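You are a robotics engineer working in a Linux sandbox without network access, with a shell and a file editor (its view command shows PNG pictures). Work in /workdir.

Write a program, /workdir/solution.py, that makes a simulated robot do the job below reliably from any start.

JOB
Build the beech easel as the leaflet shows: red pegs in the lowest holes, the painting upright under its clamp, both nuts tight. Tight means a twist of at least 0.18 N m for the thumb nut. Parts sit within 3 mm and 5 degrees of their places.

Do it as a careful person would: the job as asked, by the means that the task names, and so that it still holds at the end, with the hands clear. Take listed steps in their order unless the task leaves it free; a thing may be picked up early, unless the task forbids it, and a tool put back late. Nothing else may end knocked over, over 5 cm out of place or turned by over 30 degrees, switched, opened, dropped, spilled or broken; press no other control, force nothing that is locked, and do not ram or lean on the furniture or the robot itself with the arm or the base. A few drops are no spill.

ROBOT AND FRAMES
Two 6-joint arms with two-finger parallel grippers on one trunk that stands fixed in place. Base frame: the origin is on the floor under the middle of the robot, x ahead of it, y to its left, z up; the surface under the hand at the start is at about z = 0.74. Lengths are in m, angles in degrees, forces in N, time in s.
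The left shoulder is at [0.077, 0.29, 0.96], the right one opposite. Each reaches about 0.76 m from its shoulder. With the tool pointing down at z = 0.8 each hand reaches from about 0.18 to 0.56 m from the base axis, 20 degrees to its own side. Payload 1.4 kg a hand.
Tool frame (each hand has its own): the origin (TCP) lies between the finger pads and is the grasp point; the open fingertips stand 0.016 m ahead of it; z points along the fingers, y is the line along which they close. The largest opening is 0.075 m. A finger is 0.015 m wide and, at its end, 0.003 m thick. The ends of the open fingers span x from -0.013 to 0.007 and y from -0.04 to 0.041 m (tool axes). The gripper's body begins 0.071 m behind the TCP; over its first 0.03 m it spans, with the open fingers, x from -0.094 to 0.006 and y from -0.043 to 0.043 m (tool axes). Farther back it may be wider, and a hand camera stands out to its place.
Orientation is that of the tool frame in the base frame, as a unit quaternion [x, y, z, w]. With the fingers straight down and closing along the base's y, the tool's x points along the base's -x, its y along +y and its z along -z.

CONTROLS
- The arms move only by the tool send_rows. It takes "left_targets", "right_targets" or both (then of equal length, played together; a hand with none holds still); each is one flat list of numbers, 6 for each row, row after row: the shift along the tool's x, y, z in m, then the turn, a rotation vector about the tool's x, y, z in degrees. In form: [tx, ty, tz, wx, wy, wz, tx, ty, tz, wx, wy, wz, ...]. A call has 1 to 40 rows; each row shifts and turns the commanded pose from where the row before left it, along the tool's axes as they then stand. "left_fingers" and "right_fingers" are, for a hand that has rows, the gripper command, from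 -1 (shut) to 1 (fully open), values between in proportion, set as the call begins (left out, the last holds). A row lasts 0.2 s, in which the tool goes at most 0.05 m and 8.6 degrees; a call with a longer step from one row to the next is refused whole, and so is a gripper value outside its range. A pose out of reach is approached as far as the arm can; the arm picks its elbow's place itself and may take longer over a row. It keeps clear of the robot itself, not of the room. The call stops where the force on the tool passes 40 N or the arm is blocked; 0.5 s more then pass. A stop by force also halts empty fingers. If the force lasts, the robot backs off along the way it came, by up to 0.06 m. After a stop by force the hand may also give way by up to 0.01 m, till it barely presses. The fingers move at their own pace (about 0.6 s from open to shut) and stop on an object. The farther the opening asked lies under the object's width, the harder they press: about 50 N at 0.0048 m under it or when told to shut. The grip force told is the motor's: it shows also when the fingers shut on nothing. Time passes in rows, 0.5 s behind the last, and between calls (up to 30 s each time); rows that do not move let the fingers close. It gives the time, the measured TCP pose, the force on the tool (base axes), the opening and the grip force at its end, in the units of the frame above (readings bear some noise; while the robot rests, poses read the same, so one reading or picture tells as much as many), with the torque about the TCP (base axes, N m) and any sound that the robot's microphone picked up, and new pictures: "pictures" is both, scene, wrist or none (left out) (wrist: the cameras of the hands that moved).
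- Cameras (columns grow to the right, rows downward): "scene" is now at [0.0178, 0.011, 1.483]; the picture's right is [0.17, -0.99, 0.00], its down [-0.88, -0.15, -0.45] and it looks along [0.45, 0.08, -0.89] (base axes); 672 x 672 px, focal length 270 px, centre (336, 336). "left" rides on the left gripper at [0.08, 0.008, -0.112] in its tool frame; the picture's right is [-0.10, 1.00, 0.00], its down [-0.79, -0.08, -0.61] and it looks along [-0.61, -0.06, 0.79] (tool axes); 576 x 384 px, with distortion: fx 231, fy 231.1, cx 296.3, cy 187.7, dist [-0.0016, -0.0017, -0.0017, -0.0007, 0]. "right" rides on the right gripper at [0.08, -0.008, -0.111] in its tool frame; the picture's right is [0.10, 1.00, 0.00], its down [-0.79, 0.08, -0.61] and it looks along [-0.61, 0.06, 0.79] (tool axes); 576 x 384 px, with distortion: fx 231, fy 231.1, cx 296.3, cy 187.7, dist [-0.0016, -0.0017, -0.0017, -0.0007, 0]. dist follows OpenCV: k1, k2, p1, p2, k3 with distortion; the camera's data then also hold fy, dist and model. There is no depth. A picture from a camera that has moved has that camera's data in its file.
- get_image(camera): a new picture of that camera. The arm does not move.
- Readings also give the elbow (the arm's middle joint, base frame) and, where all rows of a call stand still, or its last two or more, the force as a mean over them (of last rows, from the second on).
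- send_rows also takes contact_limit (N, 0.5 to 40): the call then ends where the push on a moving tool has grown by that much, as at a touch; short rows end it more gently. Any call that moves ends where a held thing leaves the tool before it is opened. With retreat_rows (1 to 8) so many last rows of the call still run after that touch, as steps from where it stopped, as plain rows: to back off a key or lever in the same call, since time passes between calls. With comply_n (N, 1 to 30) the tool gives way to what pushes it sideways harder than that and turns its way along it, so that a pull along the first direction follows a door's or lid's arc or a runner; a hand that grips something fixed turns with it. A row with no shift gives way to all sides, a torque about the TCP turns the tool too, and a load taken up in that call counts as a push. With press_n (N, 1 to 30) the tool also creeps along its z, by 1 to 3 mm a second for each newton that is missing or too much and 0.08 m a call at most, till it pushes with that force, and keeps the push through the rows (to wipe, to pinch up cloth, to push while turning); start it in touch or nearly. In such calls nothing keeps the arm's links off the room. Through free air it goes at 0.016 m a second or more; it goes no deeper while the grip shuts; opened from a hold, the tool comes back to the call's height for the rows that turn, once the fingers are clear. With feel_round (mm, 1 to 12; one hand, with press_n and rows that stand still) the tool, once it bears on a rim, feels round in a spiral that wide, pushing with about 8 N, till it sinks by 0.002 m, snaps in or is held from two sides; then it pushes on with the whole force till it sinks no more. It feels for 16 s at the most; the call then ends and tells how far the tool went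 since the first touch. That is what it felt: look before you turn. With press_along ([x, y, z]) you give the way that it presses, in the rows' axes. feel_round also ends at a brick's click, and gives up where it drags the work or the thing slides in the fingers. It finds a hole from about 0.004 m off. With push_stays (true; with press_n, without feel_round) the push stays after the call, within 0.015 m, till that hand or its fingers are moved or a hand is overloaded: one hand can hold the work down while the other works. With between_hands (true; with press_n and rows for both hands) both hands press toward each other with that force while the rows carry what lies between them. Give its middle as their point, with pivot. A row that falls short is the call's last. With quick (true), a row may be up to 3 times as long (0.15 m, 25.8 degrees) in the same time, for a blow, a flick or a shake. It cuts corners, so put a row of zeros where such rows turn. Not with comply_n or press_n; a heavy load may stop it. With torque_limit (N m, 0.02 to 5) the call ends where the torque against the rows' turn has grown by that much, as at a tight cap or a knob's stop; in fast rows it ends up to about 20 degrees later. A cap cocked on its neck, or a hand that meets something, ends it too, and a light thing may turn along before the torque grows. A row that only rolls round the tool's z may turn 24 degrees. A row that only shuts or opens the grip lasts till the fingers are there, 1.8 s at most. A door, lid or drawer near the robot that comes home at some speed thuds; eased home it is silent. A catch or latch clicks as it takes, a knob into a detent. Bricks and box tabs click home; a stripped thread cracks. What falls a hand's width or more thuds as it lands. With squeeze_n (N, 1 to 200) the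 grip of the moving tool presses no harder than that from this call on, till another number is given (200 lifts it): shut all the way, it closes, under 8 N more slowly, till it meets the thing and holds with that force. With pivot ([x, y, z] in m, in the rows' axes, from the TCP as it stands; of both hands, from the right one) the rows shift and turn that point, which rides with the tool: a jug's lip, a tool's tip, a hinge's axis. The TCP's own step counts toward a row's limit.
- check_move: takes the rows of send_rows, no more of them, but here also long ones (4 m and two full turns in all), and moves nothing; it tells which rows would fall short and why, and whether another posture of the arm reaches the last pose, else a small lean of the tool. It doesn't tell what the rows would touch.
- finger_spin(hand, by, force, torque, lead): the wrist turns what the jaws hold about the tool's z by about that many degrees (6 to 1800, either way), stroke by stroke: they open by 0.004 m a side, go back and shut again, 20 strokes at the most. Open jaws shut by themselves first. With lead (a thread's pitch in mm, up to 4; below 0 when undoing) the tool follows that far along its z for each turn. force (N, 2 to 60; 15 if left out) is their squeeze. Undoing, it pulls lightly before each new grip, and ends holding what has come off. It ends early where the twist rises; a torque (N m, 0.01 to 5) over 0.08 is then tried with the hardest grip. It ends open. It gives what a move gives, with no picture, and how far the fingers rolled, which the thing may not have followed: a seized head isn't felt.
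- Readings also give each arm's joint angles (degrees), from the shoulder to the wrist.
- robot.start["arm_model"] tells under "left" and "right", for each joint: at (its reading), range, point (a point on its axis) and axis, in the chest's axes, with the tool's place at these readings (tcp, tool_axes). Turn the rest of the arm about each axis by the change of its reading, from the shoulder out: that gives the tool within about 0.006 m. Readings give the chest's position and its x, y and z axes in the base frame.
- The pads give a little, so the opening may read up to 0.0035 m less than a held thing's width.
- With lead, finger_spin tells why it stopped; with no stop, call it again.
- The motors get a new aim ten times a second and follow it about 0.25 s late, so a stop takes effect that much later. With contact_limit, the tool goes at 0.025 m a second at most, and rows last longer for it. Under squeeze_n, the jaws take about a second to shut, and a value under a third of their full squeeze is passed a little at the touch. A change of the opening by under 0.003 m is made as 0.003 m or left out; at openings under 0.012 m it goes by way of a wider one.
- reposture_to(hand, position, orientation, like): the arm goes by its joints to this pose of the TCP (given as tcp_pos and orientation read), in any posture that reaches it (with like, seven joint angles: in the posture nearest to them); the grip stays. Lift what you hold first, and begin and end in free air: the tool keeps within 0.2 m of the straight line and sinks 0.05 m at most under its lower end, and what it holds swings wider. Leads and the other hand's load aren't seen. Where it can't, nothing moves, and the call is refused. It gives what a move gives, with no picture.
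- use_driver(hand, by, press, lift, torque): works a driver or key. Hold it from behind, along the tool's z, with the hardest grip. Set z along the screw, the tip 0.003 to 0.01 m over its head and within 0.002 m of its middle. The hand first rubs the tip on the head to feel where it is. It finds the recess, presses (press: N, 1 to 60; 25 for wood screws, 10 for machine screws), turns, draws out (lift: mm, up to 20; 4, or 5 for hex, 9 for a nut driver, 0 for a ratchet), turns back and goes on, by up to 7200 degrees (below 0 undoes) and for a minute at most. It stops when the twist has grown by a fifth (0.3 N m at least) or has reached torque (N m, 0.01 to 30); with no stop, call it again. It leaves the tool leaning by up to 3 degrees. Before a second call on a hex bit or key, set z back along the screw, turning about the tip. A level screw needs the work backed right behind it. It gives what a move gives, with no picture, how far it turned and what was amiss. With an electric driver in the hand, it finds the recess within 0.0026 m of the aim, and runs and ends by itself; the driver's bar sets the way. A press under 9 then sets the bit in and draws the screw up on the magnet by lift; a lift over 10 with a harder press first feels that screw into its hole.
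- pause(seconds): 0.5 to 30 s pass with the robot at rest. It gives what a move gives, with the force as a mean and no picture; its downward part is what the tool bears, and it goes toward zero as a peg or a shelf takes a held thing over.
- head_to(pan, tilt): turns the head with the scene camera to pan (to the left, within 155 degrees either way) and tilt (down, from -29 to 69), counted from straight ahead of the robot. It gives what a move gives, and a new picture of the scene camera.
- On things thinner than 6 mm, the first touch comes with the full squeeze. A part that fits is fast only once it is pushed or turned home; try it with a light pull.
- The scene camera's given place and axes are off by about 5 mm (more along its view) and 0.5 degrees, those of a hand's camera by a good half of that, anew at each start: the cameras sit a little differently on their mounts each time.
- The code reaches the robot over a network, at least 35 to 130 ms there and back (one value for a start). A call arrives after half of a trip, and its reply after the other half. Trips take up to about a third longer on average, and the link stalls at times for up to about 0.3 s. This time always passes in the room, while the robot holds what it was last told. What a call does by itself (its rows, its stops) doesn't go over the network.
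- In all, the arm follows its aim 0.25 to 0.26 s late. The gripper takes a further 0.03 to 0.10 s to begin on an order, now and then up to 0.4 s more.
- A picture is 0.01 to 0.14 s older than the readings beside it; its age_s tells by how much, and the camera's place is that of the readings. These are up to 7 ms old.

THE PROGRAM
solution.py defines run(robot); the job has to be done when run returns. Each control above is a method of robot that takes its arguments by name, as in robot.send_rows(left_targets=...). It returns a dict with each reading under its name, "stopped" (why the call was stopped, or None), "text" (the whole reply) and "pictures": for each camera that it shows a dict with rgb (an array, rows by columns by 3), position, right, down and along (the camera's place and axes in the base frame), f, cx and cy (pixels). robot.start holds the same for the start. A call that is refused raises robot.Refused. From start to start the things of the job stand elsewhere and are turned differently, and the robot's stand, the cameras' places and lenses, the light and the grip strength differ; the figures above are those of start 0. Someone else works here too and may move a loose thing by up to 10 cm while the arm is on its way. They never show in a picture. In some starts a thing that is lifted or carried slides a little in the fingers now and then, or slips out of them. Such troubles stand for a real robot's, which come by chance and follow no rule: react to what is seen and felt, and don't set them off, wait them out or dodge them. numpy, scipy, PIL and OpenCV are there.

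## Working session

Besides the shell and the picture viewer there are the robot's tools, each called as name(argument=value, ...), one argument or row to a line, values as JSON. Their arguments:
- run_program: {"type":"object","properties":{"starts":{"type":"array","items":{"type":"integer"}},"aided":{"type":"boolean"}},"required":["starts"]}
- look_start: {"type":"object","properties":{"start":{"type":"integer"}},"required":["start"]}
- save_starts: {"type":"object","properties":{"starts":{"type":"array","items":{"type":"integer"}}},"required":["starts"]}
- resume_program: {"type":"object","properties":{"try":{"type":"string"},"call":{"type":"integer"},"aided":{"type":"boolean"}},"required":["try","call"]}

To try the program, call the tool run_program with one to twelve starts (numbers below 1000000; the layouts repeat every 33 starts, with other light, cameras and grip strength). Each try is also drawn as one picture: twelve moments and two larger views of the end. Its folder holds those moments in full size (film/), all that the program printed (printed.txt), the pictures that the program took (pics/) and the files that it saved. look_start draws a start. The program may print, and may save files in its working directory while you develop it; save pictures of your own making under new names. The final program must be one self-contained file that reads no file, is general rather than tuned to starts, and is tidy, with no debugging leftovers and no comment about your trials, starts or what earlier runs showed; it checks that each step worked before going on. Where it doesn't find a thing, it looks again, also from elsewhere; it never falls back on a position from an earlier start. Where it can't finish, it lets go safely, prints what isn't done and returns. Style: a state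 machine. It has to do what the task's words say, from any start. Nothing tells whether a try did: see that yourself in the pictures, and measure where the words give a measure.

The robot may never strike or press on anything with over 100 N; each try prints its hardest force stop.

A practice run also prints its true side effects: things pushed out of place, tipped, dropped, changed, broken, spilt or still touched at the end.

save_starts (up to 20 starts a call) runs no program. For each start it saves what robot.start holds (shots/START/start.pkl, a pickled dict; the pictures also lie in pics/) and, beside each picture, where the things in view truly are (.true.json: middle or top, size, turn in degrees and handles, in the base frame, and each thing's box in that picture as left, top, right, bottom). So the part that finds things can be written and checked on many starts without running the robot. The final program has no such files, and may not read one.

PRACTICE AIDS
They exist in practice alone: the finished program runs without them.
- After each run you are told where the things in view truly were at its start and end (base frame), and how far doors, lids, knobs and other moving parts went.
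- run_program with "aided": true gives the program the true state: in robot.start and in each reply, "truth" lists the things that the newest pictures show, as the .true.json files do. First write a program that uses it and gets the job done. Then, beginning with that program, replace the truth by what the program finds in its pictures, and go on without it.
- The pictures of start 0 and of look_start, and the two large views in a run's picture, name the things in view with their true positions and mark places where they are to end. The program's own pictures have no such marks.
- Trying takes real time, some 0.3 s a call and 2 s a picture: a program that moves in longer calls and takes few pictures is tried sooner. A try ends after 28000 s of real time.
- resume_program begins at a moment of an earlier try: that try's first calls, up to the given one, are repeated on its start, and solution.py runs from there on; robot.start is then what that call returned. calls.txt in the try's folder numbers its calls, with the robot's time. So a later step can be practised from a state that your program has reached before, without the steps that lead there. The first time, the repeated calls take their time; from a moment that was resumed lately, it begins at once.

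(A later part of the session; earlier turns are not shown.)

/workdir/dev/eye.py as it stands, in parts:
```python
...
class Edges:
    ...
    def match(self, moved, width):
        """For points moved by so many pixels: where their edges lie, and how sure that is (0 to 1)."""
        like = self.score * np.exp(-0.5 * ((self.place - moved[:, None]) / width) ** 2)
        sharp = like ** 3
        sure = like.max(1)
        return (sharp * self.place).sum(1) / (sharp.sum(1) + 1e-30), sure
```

run_program(
  starts=[1,3,4,5],
  aided=true,
)

```text
start 1: the program ran to its end; ended at 2834 s after 1293 calls; force stops 0; side effects: ea tray is still touched; picture: runs/038_start1/film.png
truly, at the start (base frame, m): easel sill middle [0.465, 0.065, 0.754], turned 43.0 degrees; easel foot middle [0.406, 0.19, 0.754], turned -100.0 degrees; easel foot middle [0.389, -0.092, 0.754], turned -63.0 degrees; dipper rail middle [0.191, 0.054, 0.754], turned -76.0 degrees; dipper cup middle [0.293, -0.179, 0.757], turned 167.0 degrees; easel upright middle [0.411, 0.25, 0.752], turned -90.0 degrees; ledge peg middle [0.278, 0.145, 0.748], turned -90.0 degrees; easel upright middle [0.396, 0.285, 0.752], turned -90.0 degrees; ledge peg middle [0.212, 0.226, 0.748], turned -68.0 degrees; easel ledge middle [0.452, -0.194, 0.751], turned -176.0 degrees; small canvas painting middle [0.476, 0.45, 0.79], turned -14.0 degrees; canvas clamp middle [0.436, -0.335, 0.751], turned 136.0 degrees; head rail middle [0.455, 0.391, 0.746], turned 4.0 degrees; thumb nut middle [0.259, -0.381, 0.749], turned 100.0 degrees; thumb nut middle [0.303, 0.087, 0.749], turned 176.0 degrees; leaflet middle [0.691, -0.045, 0.873], turned -82.0 degrees
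truly, at the end (base frame, m): easel sill middle [0.286, -0.147, 0.754], turned -100.0 degrees; easel foot middle [0.328, -0.211, 0.754], turned 80.0 degrees; easel foot middle [0.348, -0.102, 0.754], turned 79.0 degrees; dipper rail middle [0.415, 0.003, 0.755], turned 162.0 degrees; dipper cup middle [0.298, -0.324, 0.757], turned 167.0 degrees; easel upright middle [0.411, 0.25, 0.752], turned -90.0 degrees; ledge peg middle [0.278, 0.145, 0.748], turned -90.0 degrees; ledge peg middle [0.212, 0.226, 0.748], turned -68.0 degrees; easel ledge middle [0.521, -0.198, 0.751], turned 81.0 degrees; small canvas painting middle [0.476, 0.45, 0.79], turned -14.0 degrees; canvas clamp middle [0.422, -0.372, 0.751], turned 60.0 degrees; thumb nut middle [0.259, -0.381, 0.749], turned 100.0 degrees; thumb nut middle [0.303, 0.087, 0.749], turned 176.0 degrees; leaflet middle [0.691, -0.045, 0.873], turned -82.0 degrees
sill [-4. -6. -0.]
#1234 2710s lay dipper rail left seat None
  look#1235 dipp:0.46 err [-1.5 -4.9 -1.7] sill [-4. -6. -0.]
#1236 2716s release dipper rail left seat None
  look#1239 dipp:0.72 err [-0.4 -4.   0.5] sill [-4. -6. -0.]
#1239 2721s choose 
#1239 2721s approach dipper rail left seat None
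  look#1240 dipp:0.73 err [-0.4 -4.   0.5] sill [-4. -6. -0.]
  look#1241 dipp:0.74 err [-0.4 -3.9  0.5] sill [-4. -6. -0.]
#1241 2726s take dipper rail left seat None
  settle 2.5 2.7 3.1 2.9 2.1 [-0.1  1.9  0.3 -0.8 -0.4 -0. ]
  look#1248 dipp:0.50 err [-0.5 -4.3  1.2] sill [-4. -6. -0.]
#1248 2739s lay dipper rail left seat None
  look#1249 dipp:0.46 err [-0.2 -4.2  0.8] sill [-4. -6. -0.]
#1250 2745s release dipper rail left seat None
  look#1253 dipp:0.72 err [-0.9 -3.8  0.5] sill [-4. -6. -0.]
#1253 2750s choose 
#1253 2750s approach dipper rail left seat None
  look#1254 dipp:0.74 err [-1.  -3.9  0.5] sill [-4. -6. -0.]
  look#1255 dipp:0.75 err [-1.  -3.9  0.5] sill [-4. -6. -0.]
#1255 2755s take dipper rail left seat None
  settle 2.7 2.6 2.4 2.6 2.4 [-0.3  2.   1.1 -0.6 -0.6 -0. ]
  look#1262 dipp:0.46 err [-1.6 -4.6 -2.1] sill [-4. -6. -0.]
#1262 2768s lay dipper rail left seat None
  look#1263 dipp:0.44 err [-1.2 -4.3 -1. ] sill [-4. -6. -0.]
#1264 2774s release dipper rail left seat None
  look#1267 dipp:0.72 err [-1.1 -3.4  0.5] sill [-4. -6. -0.]
#1267 2779s choose 
#1267 2779s approach dipper rail left seat None
  look#1268 dipp:0.72 err [-1.1 -3.4  0.5] sill [-4. -6. -0.]
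  look#1269 dipp:0.76 err [-1.1 -3.4  0.5] sill [-4. -6. -0.]
#1269 2784s take dipper rail left seat None
  settle 2.4 5.6 2.6 3.6 2.7 [ 0.3  2.4  1.  -0.5 -0.4  0.1]
  look#1276 dipp:0.43 err [-1.  -3.5  0.7] sill [-4. -6. -0.]
#1276 2798s lay dipper rail left seat None
  look#1277 dipp:0.62 err [ 0.1 -3.3  4.3] sill [-4. -6. -0.]
#1278 2804s release dipper rail left seat None
  look#1281 dipp:0.72 err [-0.7 -3.8  0.5] sill [-4. -6. -0.]
#1281 2808s choose 
#1281 2808s approach dipper rail left seat None
  look#1282 dipp:0.73 err [-0.9 -3.9  0.5] sill [-4. -6. -0.]
  look#1283 dipp:0.73 err [-0.9 -3.9  0.5] sill [-4. -6. -0.]
#1283 2814s take dipper rail left seat None
  settle 2.7 2.8 2.7 3.4 1.9 [-0.7  1.5  0.7 -0.6 -0.5  0.1]
  look#1290 dipp:0.47 err [-1.9 -4.8 -3.6] sill [-4. -6. -0.]
#1290 2827s lay dipper rail left seat None
  look#1291 dipp:0.50 err [-1.7 -4.8 -4.4] sill [-4. -6. -0.]
#1292 2834s release dipper rail left seat None
CAP
VERDICT foot 0,1,0 | foot -1,0,0

start 3: the program ran to its end; ended at 2900 s after 1406 calls; force stops 0; side effects: ea peg0 is still touched; picture: runs/038_start3/film.png
truly, at the start (base frame, m): easel sill middle [0.44, -0.038, 0.754], turned -166.0 degrees; easel foot middle [0.417, 0.198, 0.754], turned 78.0 degrees; easel foot middle [0.559, -0.313, 0.754], turned 145.0 degrees; dipper rail middle [0.359, 0.067, 0.754], turned 180.0 degrees; dipper cup middle [0.324, -0.288, 0.757], turned -111.0 degrees; easel upright middle [0.47, 0.133, 0.752], turned -91.0 degrees; ledge peg middle [0.251, 0.169, 0.748], turned -83.0 degrees; easel upright middle [0.528, 0.314, 0.752], turned -74.0 degrees; ledge peg middle [0.238, 0.206, 0.748], turned -86.0 degrees; easel ledge middle [0.434, -0.171, 0.751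], turned 0.0 degrees; small canvas painting middle [0.44, 0.408, 0.79], turned -25.0 degrees; canvas clamp middle [0.431, -0.337, 0.751], turned -93.0 degrees; head rail middle [0.591, 0.497, 0.746], turned 162.0 degrees; thumb nut middle [0.261, -0.114, 0.749], turned -136.0 degrees; thumb nut middle [0.281, -0.232, 0.749], turned -82.0 degrees
truly, at the end (base frame, m): easel sill middle [0.26, -0.141, 0.754], turned -92.0 degrees; easel foot middle [0.315, -0.088, 0.754], turned 88.0 degrees; easel foot middle [0.311, -0.2, 0.754], turned 87.0 degrees; dipper rail middle [0.404, -0.146, 0.774], turned 88.0 degrees; dipper cup middle [0.324, -0.288, 0.757], turned -111.0 degrees; easel upright middle [0.299, -0.084, 0.869], turned -93.0 degrees; ledge peg middle [0.341, 0.128, 0.783], turned -101.0 degrees; easel upright middle [0.294, -0.199, 0.868], turned -92.0 degrees; ledge peg middle [0.238, 0.206, 0.748], turned -86.0 degrees; easel ledge middle [0.267, -0.388, 0.751], turned 100.0 degrees; small canvas painting middle [0.44, 0.408, 0.79], turned -25.0 degrees; canvas clamp middle [0.431, -0.337, 0.751], turned -93.0 degrees; head rail middle [0.591, 0.497, 0.746], turned 162.0 degrees; thumb nut middle [0.274, 0.112, 0.749], turned -136.0 degrees; thumb nut middle [0.34, -0.361, 0.749], turned -83.0 degrees; leaflet middle [0.749, -0.033, 0.873], turned -89.0 degrees
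 0.]
  look#1342 peg:0.55 err [ 5.5  4.4 -0.5] sill [9. 3. 0.]
#1342 2782s take peg right seat None
  settle 2.8 2.4 2.0 2.2 2.5 [ 1.2  2.   0.9 -0.3  0.3 -0.1]
  look#1349 peg:0.71 peg:0.26 err [6.7 4.  2.5] sill [9. 3. 0.]
#1349 2794s lay peg right seat None
  look#1350 peg:0.72 err [ 4.7  4.4 -0.5] sill [9. 3. 0.]
#1351 2799s release peg right seat None
  look#1354 peg:0.63 err [ 5.1  4.1 -0.5] sill [9. 3. 0.]
#1354 2803s choose 
#1354 2803s approach peg right seat None
  look#1355 peg:0.69 err [ 5.4  4.3 -0.5] sill [9. 3. 0.]
  look#1356 peg:0.57 err [ 6.   4.7 -0.5] sill [9. 2. 0.]
#1356 2808s take peg right seat None
  settle 3.9 3.7 3.6 3.5 3.7 [ 1.6  3.1  0.9 -0.7  0.1 -0.1]
  look#1363 peg:0.69 peg:0.16 err [6.4 4.7 2.9] sill [10.  2.  0.]
#1363 2820s lay peg right seat None
  look#1364 peg:0.71 err [5.4 5.6 0.5] sill [10.  2.  0.]
#1365 2826s release peg right seat None
  look#1368 peg:0.60 err [ 4.8  5.7 -0.5] sill [10.  2.  0.]
#1368 2830s choose 
#1368 2830s approach peg right seat None
  look#1369 peg:0.67 err [ 4.9  5.4 -0.5] sill [10.  2.  0.]
  look#1370 peg:0.60 err [ 4.9  5.4 -0.5] sill [10.  3.  0.]
#1370 2835s take peg right seat None
  settle 3.5 3.2 3.3 2.8 3.4 [ 2.2  2.4  0.9 -0.3  0.3 -0.2]
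  look#1377 peg:0.72 err [5.7 5.4 1.3] sill [10.  3.  0.]
#1377 2847s lay peg right seat None
  look#1378 peg:0.72 err [4.8 5.6 0.6] sill [10.  3.  0.]
#1379 2852s release peg right seat None
  look#1382 peg:0.62 err [ 5.3  5.6 -0.5] sill [10.  3.  0.]
#1382 2856s choose 
#1382 2856s approach peg right seat None
  look#1383 peg:0.71 err [ 5.3  5.7 -0.5] sill [10.  3.  0.]
  look#1384 peg:0.62 err [ 5.2  5.6 -0.5] sill [10.  3.  0.]
#1384 2861s take peg right seat None
  settle 2.6 2.4 2.4 2.4 2.0 [ 0.8  1.7  0.5 -0.4  0.  -0.2]
  look#1391 peg:0.71 err [5.2 5.1 0.6] sill [10.  3.  0.]
#1391 2873s lay peg right seat None
  look#1392 peg:0.72 err [ 4.7  5.7 -0.2] sill [10.  3.  0.]
#1393 2878s release peg right seat None
  look#1396 peg:0.64 err [ 5.   5.1 -0.5] sill [10.  3.  0.]
#1396 2882s choose 
#1396 2882s approach peg right seat None
  look#1397 peg:0.70 err [ 5.   5.2 -0.5] sill [10.  3.  0.]
  look#1398 peg:0.56 err [ 5.1  5.2 -0.5] sill [10.  3.  0.]
#1398 2887s take peg right seat None
  settle 3.5 3.4 3.2 3.3 3.3 [ 0.1  3.   1.1 -0.7  0.1 -0.1]
  look#1405 peg:0.71 peg:0.18 err [6.  4.7 2.2] sill [10.  3.  0.]
#1405 2899s lay peg right seat None
CAP
VERDICT foot -1,0,0 t2 | foot -1,0,0 | dipp 0,-7,17 t8 | upri 2,-1,1 t2 | upri -1,0,-1

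start 4: the program ran to its end; ended at 954 s after 308 calls; force stops 0; side effects: ea post0 is still touched; picture: runs/038_start4/film.png
truly, at the start (base frame, m): easel sill middle [0.597, -0.085, 0.754], turned -110.0 degrees; easel foot middle [0.503, 0.067, 0.754], turned 100.0 degrees; easel foot middle [0.45, -0.229, 0.754], turned -124.0 degrees; dipper rail middle [0.303, -0.104, 0.754], turned -87.0 degrees; dipper cup middle [0.255, -0.224, 0.757], turned -88.0 degrees; easel upright middle [0.496, 0.135, 0.752], turned -93.0 degrees; ledge peg middle [0.302, 0.033, 0.748], turned -101.0 degrees; easel upright middle [0.53, 0.19, 0.752], turned -86.0 degrees; ledge peg middle [0.382, 0.057, 0.748], turned -86.0 degrees; easel ledge middle [0.582, -0.339, 0.751], turned 178.0 degrees; small canvas painting middle [0.549, 0.259, 0.79], turned -6.0 degrees; canvas clamp middle [0.44, -0.085, 0.751], turned -29.0 degrees; head rail middle [0.322, 0.274, 0.746], turned 110.0 degrees; thumb nut middle [0.386, -0.398, 0.749], turned 50.0 degrees; thumb nut middle [0.325, -0.365, 0.749], turned -4.0 degrees
truly, at the end (base frame, m): easel sill middle [0.309, -0.153, 0.754], turned -98.0 degrees; easel foot middle [0.369, -0.105, 0.754], turned 82.0 degrees; easel foot middle [0.354, -0.216, 0.754], turned 82.0 degrees; dipper rail middle [0.445, -0.172, 0.757], turned 82.0 degrees; dipper cup middle [0.436, -0.344, 0.757], turned -91.0 degrees; easel upright middle [0.497, 0.142, 0.752], turned -93.0 degrees; ledge peg middle [0.302, 0.033, 0.748], turned -101.0 degrees; easel upright middle [0.353, -0.103, 0.868], turned -98.0 degrees; ledge peg middle [0.382, 0.057, 0.748], turned -86.0 degrees; easel ledge middle [0.582, -0.339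, 0.751], turned 178.0 degrees; small canvas painting middle [0.549, 0.259, 0.79], turned -6.0 degrees; canvas clamp middle [0.458, -0.023, 0.751], turned 1.0 degrees; head rail middle [0.322, 0.274, 0.746], turned 110.0 degrees; thumb nut middle [0.386, -0.398, 0.749], turned 50.0 degrees; thumb nut middle [0.325, -0.365, 0.749], turned -4.0 degrees; leaflet middle [0.781, 0.019, 0.873], turned -86.0 degrees
.1  0.1 -0.4 -0.1]
  look#260 upri:0.84 pain:0.34 err [-1.9 -7.8 -2.5] sill [-14.  -5.  -0.]
#260 813s lay upright right seat None
  look#262 upri:0.52 err [0.2 8.2 1.8] sill [-14.  -5.  -0.]
#263 827s release upright right seat None
  look#266 upri:0.66 err [-2.9 10.9  0.2] sill [-13.  -5.  -0.]
#266 832s choose 
#266 832s approach upright right seat 1
  look#267 upri:0.93 cup:0.31 err [-1.6  7.7  0.2] sill [-14.  -5.  -0.]
  look#268 upri:0.95 err [-1.6  7.5  0.2] sill [-14.  -5.  -0.]
#268 844s take upright right seat 1
  settle 1.5 1.1 [-0.9  0.   0.4 -0.5 -0.   0.1]
  look#272 upri:0.93 cup:0.26 err [-2.5  7.2  1.6] sill [-14.  -5.  -0.]
#272 851s offer upright right seat 1
  look#274 upri:0.75 err [ 0.1 -0.4  3. ] sill [-13.  -5.  -0.]
#274 862s look_on upright right seat 1
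  eye2#276 upri:0.51 err [-0.5 -0.9  1.5] sill [-15.  -5.  -0.]
#276 878s align upright right seat 1
  look#278 upri:0.79 err [-0.1 -0.8  1.2] sill [-15.  -5.  -0.]
  eye2#279 upri:0.47 err [-0.  -1.   1.1] sill [-15.  -5.  -0.]
#279 881s insert upright right seat 1
   #281 r1 -2.7 3 24 / 9 12 -0  at -0.1 2.1 24.8 / 10.3 10.7 0.3  F 0 -0 -1
   #283 r1 -2.7 3 19.7 / 9 12 -0  at -3.1 3.1 20.1 / 10.4 11.9 0.4  F -2 0 -2
   #285 r1 3 1.5 19.7 / 9 12 -0  at 0 2.7 19.7 / 10.4 11.2 -0.1  F -0 -0 -1
   #287 r1 1.2 -4.5 19.5 / 9 12 -0  at 0.2 -1.3 19.4 / 10.8 10.8 0.4  F -1 -0 -1
   #289 r1 3 -2.5 16 / 5.4 7.2 -0  at 0.4 -1.3 15.4 / 5.8 7.9 0.3  F 1 0 0
   #290 r1 1.5 -1.5 11 / 1.3 1.8 -0  at 1.7 -0.7 9.3 / 1.6 2.2 0  F 1 0 -0
  look#291 upri:0.75 err [-0.8 -0.7  1.9] sill [-14.  -4.  -0.]
  eye2#292 upri:0.54 err [-0.1 -1.   1.8] sill [-15.  -4.   0.]
   #292 r1 SEEN h=9.2  at -0.6 -0.1 8.7 / 1.8 2.2 0.2  F 1 -1 -0
#292 905s slide upright right seat 1
#292 905s seat upright right seat 1
  look#293 upri:0.77 err [-0.1 -1.4  0.7] sill [-15.  -4.   0.]
  eye2#294 upri:0.49 err [ 0.4 -1.3  0.7] sill [-15.  -4.  -0.]
   #294 r1 SEEN h=1.0  at -0.1 -0.3 1 / -0.1 0.1 -0.2  F 1 1 3
#294 908s release upright right seat 1
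  look#297 upri:0.78 err [ 0.1 -1.5  0.8] sill [-15.  -4.   0.]
#297 914s choose 
#299 930s approach upright right seat None
  look#300 upri:0.94 err [-0.9 -6.  -0. ] sill [-15.  -4.   0.]
  look#301 upri:0.92 pain:0.35 err [-0.9 -6.  -0. ] sill [-15.  -4.   0.]
#301 938s take upright right seat None
  settle 20.9 18.2 18.8 18.4 18.4 [ 10.9 -10.7   9.8   1.7   1.7  -1.2]
Trouble: the upright is not between the fingers.
VERDICT foot 0,1,0 | foot 0,0,0 | dipp 0,0,0 t2 | upri 0,0,-1

start 5: the program ran to its end; ended at 551 s after 228 calls; force stops 0; side effects: ea tray is still touched; picture: runs/038_start5/film.png
truly, at the start (base frame, m): easel sill middle [0.407, -0.035, 0.754], turned 49.0 degrees; easel foot middle [0.387, 0.123, 0.754], turned -102.0 degrees; easel foot middle [0.558, 0.078, 0.754], turned -27.0 degrees; dipper rail middle [0.276, -0.018, 0.754], turned -94.0 degrees; dipper cup middle [0.353, -0.294, 0.757], turned -133.0 degrees; easel upright middle [0.468, 0.191, 0.752], turned -88.0 degrees; ledge peg middle [0.296, 0.23, 0.748], turned -74.0 degrees; easel upright middle [0.53, 0.232, 0.752], turned -90.0 degrees; ledge peg middle [0.261, 0.162, 0.748], turned -92.0 degrees; easel ledge middle [0.525, -0.239, 0.751], turned 19.0 degrees; small canvas painting middle [0.341, 0.348, 0.79], turned -8.0 degrees; canvas clamp middle [0.47, -0.402, 0.751], turned 25.0 degrees; head rail middle [0.563, 0.315, 0.746], turned 1.0 degrees; thumb nut middle [0.526, -0.101, 0.749], turned 2.0 degrees; thumb nut middle [0.383, -0.159, 0.749], turned -32.0 degrees
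truly, at the end (base frame, m): easel sill middle [0.259, -0.131, 0.754], turned 92.0 degrees; easel foot middle [0.314, -0.184, 0.754], turned 93.0 degrees; easel foot middle [0.31, -0.072, 0.754], turned 93.0 degrees; dipper rail middle [0.402, -0.123, 0.77], turned 92.0 degrees; dipper cup middle [0.353, -0.294, 0.757], turned -133.0 degrees; easel upright middle [0.468, 0.191, 0.752], turned -88.0 degrees; ledge peg middle [0.296, 0.23, 0.748], turned -74.0 degrees; easel upright middle [0.53, 0.232, 0.752], turned -90.0 degrees; ledge peg middle [0.261, 0.162, 0.748], turned -92.0 degrees; easel ledge middle [0.525, -0.239, 0.751], turned 19.0 degrees; small canvas painting middle [0.341, 0.348, 0.79], turned -8.0 degrees; canvas clamp middle [0.47, -0.402, 0.751], turned 25.0 degrees; head rail middle [0.563, 0.315, 0.746], turned 1.0 degrees; thumb nut middle [0.526, -0.101, 0.749], turned 2.0 degrees; thumb nut middle [0.492, -0.152, 0.749], turned -33.0 degrees; leaflet middle [0.76, -0.071, 0.873], turned -90.0 degrees
 4 0  at -0.5 -9.7 25.4 / -0.7 4.4 -0.2  F -0 -0 5
  look#193 dipp:0.74 err [ 0.5 -0.6  1. ] sill [ 1. -1. -0.]
  eye2#194 dipp:0.68 cup:0.33 err [ 0.6 -0.6  0.7] sill [ 1. -1. -0.]
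   #194 r0 SEEN h=24.7  at 0.5 -9.8 24.7 / -0.3 0 -0.3  F -0 -0 5
#194 494s align dipper rail right seat 0
  look#196 dipp:0.75 err [ 0.5 -1.1  0.7] sill [ 1. -1. -0.]
  eye2#197 dipp:0.78 cup:0.37 err [ 0.6 -1.1  0.5] sill [ 1. -1. -0.]
#197 498s insert dipper rail right seat 0
   #199 r0 0 -6 17 / -0 -8 -0  at 1.3 -9.7 24.7 / -3.6 -8.2 0.4  F -0 1 6
   #201 r0 -5 -6 17 / -0 -7 -0  at -0.7 -10.4 24.5 / -2.1 -8 -0.2  F -1 2 6
   #202 r0 -5 -6 16 / -0 -1 -0  at -1.2 -10.3 24.8 / -0.9 -1.4 0.1  F 1 -1 5
   #205 r0 7 -6 15 / 0 0 0  at 2.7 -8.7 24.8 / -0.4 0.6 -0.4  F -1 0 5
   #206 r0 6 -6 13 / 0 4 0  at 1 -9 21.7 / -2.2 4.5 -0.2  F -0 1 3
   #207 r0 0 -6 14 / 0 4 0  at -0.1 -9.6 19.5 / 0.6 0.5 0.4  F 0 1 2
  look#208 dipp:0.74 err [ 0.2 -1.   1.4] sill [ 1. -1. -0.]
  eye2#209 dipp:0.59 cup:0.36 err [ 0.5 -1.1  0.4] sill [ 1. -1. -0.]
   #209 r0 SEEN h=25.9  at 2 -10 17.9 / 0.2 -4.6 0.7  F -0 -0 2
#209 523s align dipper rail right seat 0
  look#211 dipp:0.73 err [ 0.3 -0.3  0.2] sill [ 1. -0. -0.]
  eye2#212 dipp:0.76 cup:0.37 err [ 1.  -0.7  0.2] sill [ 1. -1. -0.]
#212 527s insert dipper rail right seat 0
   #214 r0 0 -6 17 / -0 -8 -0  at -0.4 -9.7 19.1 / 0.5 -9.7 -0.2  F 1 1 1
   #216 r0 -5 -6 17 / -0 -7 -0  at -1.8 -9.3 18.5 / -0.2 -8.7 0.2  F 0 1 1
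   #217 r0 -5 -6 16 / -0 -1 -0  at -3.6 -8.6 17.4 / 0.2 -1.7 -0  F 0 -1 1
   #220 r0 7 -6 15 / 0 0 0  at 3.7 -7 16.7 / 0 -2.4 0.2  F -0 0 -0
   #221 r0 6 -6 13 / 0 4 0  at 2.9 -4.2 15.2 / 0.5 4.5 -0.2  F 0 0 0
   #222 r0 0 -6 14 / 0 4 0  at 1.7 -4.4 14.5 / 1.3 3.9 0.3  F -0 0 2
  look#223 dipp:0.74 err [0.6 0.  0.7] sill [ 1. -1. -0.]
  eye2#224 dipp:0.52 cup:0.36 err [ 0.8 -0.1  0.4] sill [ 1. -1. -0.]
   #224 r0 SEEN h=12.6  at 0.4 -5.7 12.5 / 1.1 -0.1 0.1  F 0 0 -0
#224 550s align dipper rail right seat 0
  REFUSED reposture_to it found no way there; nothing moved
Trouble: reposture_to was refused: it found no way there; nothing moved.
#225 550s recover dipper rail right seat 0
  REFUSED reposture_to it found no way there; nothing moved
Trouble: reposture_to was refused: it found no way there; nothing moved.
#226 550s recover dipper rail right seat 0
  REFUSED reposture_to it found no way there; nothing moved
Trouble: reposture_to was refused: it found no way there; nothing moved.
VERDICT foot 1,0,0 | foot 1,0,0 | dipp 3,-6,13
```

```bash
cd /workdir; ls runs | tail -5; grep -H -E "Trouble|VERDICT|Error|heard|CAP" runs/038_*/printed.txt | cut -c1-330
```

```text
037_start0
038_start1
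038_start3
038_start4
038_start5
runs/038_start1/printed.txt:CAP
runs/038_start1/printed.txt:VERDICT foot 0,1,0 | foot -1,0,0
runs/038_start3/printed.txt:Trouble: the left arm cannot reach there.
runs/038_start3/printed.txt:Trouble: the right arm stopped: stopped in row 5 (right hand): the held thing left the tool; the commanded pose is now the measured one.
runs/038_start3/printed.txt:CAP
runs/038_start3/printed.txt:VERDICT foot -1,0,0 t2 | foot -1,0,0 | dipp 0,-7,17 t8 | upri 2,-1,1 t2 | upri -1,0,-1
runs/038_start4/printed.txt:Trouble: the cup is not to be seen.
runs/038_start4/printed.txt:Trouble: the cup is not between the fingers.
runs/038_start4/printed.txt:Trouble: the upright is not between the fingers.
runs/038_start4/printed.txt:VERDICT foot 0,1,0 | foot 0,0,0 | dipp 0,0,0 t2 | upri 0,0,-1
runs/038_start5/printed.txt:Trouble: reposture_to was refused: it found no way there; nothing moved.
runs/038_start5/printed.txt:Trouble: reposture_to was refused: it found no way there; nothing moved.
runs/038_start5/printed.txt:Trouble: reposture_to was refused: it found no way there; nothing moved.
runs/038_start5/printed.txt:VERDICT foot 1,0,0 | foot 1,0,0 | dipp 3,-6,13
```

```bash
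cd /workdir; cat > dev/sm.py <<'EOF'
"""sm.py RUN...: one entry per move."""
import sys,re
for r in sys.argv[1:]:
    out=[]; cur=None
    for l in open(f'/workdir/runs/{r}/printed.txt'):
        m=re.match(r'#(\d+) (\d+)s (\w+) ?(.*)',l)
        if m:
            n,t,st,rest=m.groups()
            if st=='approach':
                k=rest.split(); out.append('\n#%s %ss %s %s%s'%(n,t,k[0][:5],k[-3][0],'' if k[-1]=='None' else ' >'+k[-1]))
            elif st in('search','recover','survey','withdraw','inspect','settle_site') or st not in 'choose take lay release offer look_on align insert slide seat screw regrip tight'.split(): out.append(' [%s#%s]'%(st,n))
            elif st in('insert','slide','seat','screw'): out.append({'insert':' i','slide':'.','seat':'S','screw':'~'}[st])
        elif re.match(r'Trouble|VERDICT|Trace|\w+Error|CAP|Not done|Done',l) or 'heard' in l: out.append(' {'+l.strip()[:400 if l.startswith('VERD') else 90]+'}')
        elif l.startswith('  find') and len(l)<150: out.append(' ('+l.strip()[5:]+')')
    lines=''.join(out).split('\n'); s=''
    for i,l in enumerate(lines[:70]): s+=('\n' if '>' in lines[i-1] or len(lines[i-1])>40 else ' | ')+l
    print('==',r,s)
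EOF
python3 dev/sm.py 038_start1 038_start3 038_start4 038_start5 | cut -c1-700; head -12 runs/038_start4/printed.txt | cut -c1-250
```

```text
== 038_start1 
 [survey#0] (scene dipp:LOST) [search#5] (left dipp:0.86@[0.19 0.05] up[0 0 1]) [settle_site#8]
#8 34s foot l | #25 96s ledge r | #35 124s clamp r | #45 148s cup r | #56 176s sill l >0
#72 226s foot r >1 i i.S
#112 319s foot l | #123 356s foot r >0 i i.S
#163 456s dippe l (left dipp:LOST) [search#164] (scene dipp:0.91@[0.19 0.05] up[ 0  0 -1])
#166 474s dippe r | #180 530s dippe l | #190 557s dippe l | #200 578s dippe l | #210 599s dippe l | #220 620s dippe l | #230 641s dippe l | #240 662s dippe l | #250 683s dippe l | #260 704s dippe l | #270 724s dippe l | #280 745s dippe l | #290 766s dippe l | #300 787s dippe l | #310 808s dippe l | #320 829s dippe l | #330 850s dippe l | #341 873s dippe l | #353 897s dippe l | #363 918s dippe l | #373 939s dippe l | #383 960s dippe l | #393 981s dippe l | #403 1002s dippe l | #413 1023s dippe l | #423 1044s dippe l | #433 1064s dippe l | #444 1087s dippe l | #455 1109s dippe l | #469 1136s dippe l | #480 1159s dippe l | #490 1180s dippe l | #500 1200s dippe l | #510 1220s dippe l | #524 1248
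== 038_start3 
 [survey#0] [settle_site#5] | #5 13s ledge r | #16 54s nut r | #29 91s nut l | #44 135s sill r >0
#59 177s foot l >1 i i.S
#94 265s foot r >0 i i.S
#134 360s dippe l >0 i i i {Trouble: the left arm cannot reach there.} [recover#184]
#189 486s uprig l | #200 527s uprig r >0 i [withdraw#227] i.S
#248 647s uprig l | #261 688s uprig r >1 {Trouble: the right arm stopped: stopped in row 5 (right hand): the held thing left the too} [recover#267] [search#269] (scene upri:0.97@[0.4  0.07] up[ 0 -1  0])
#271 716s uprig r >1 i.S
#303 808s peg l | #315 842s peg r | #326 872s peg r | #337 892s peg r | #347 911s peg r | #357 930s peg r | #367 949s peg r | #378 970s peg r | #392 996s peg r | #402 1015s peg r | #412 1034s peg r | #423 1056s peg r | #433 1075s peg r | #444 1096s peg r | #454 1115s peg r | #465 1136s peg r | #477 1158s peg r | #490 1182s peg r | #501 1203s peg r | #512 1224s peg r | #523 1244s peg r | #537 1270s peg r | #548 1291s peg r | #558 1310s peg r | #569 1332s peg r | #580 1353s peg r | #590 1372s peg r | #601 1393s peg r | #612 1414s peg r | #624 1436s peg r | #638 1463s peg r | #649 1484s peg r | #659 1503s peg r | #670 1524s peg r | #681 1545s peg r | #694 1569s peg r | #708 1595s peg r | #719 1
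== 038_start4 
 [survey#0] (scene cup:LOST) [search#5] (left cup:LOST) (right cup:LOST) (left cup:LOST) (right cup:LOST) (left cup:LOST) (right cup:LOST) (left cup:LOST) (right cup:LOST) (left cup:LOST) (right cup:LOST) (left cup:LOST) (right cup:LOST) (left cup:LOST) (right cup:LOST) (left cup:LOST) (right cup:LOST) {Trouble: the cup is not to be seen.} [recover#36] [search#36] (left cup:LOST) (right cup:LOST) (left cup:LOST) (right cup:LOST) (left cup:LOST) (right cup:LOST) (left cup:LOST) (right cup:0.56@[ 0.25 -0.23] up[0 0 1]) [settle_site#54]
#54 285s foot r | #66 322s dippe r | #77 359s clamp r | #87 386s cup r {Trouble: the cup is not between the fingers.} [recover#91] [search#94] (scene cup:0.89@[ 0.3 -0.3] up[0 0 1])
#96 411s cup r | #106 436s sill r >0
#118 470s foot r >0 i i.S
#157 571s foot l >1 i i.S
#197 665s dippe r >0 i i i.S
#254 795s uprig r | #266 832s uprig r >1 i.S
#299 930s uprig r {Trouble: the upright is not between the fingers.} {VERDICT foot 0,1,0 | foot 0,0,0 | dipp 0,0,0 t2 | upri 0,0,-1}
== 038_start5 
 [survey#0] [settle_site#5] | #5 13s dippe l | #17 60s nut r | #27 83s sill r >0
#37 111s foot r >0 i i.S
#78 215s foot r | #89 250s foot l >1 i i.S
#131 357s dippe r >0 i i i i i i {Trouble: reposture_to was refused: it found no way there; nothing moved.} [recover#225] {Trouble: reposture_to was refused: it found no way there; nothing moved.} [recover#226] {Trouble: reposture_to was refused: it found no way there; nothing moved.} {VERDICT foot 1,0,0 | foot 1,0,0 | dipp 3,-6,13}
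#0 0s survey 
  look#5  
  find scene sill:0.98 foot:0.96 foot:0.98 dipp:0.96 upri:0.95 upri:0.93 peg:0.97 peg:0.97 ledg:0.98 pain:0.91 clam:0.97 head:0.99 nut:0.97 nut:0.97 cup:LOST
  find scene cup:LOST
#5 13s search 
  look#6  
  find left cup:LOST
  look#8  
  find right cup:LOST
  look#10  
  find left cup:LOST
  look#12  
```

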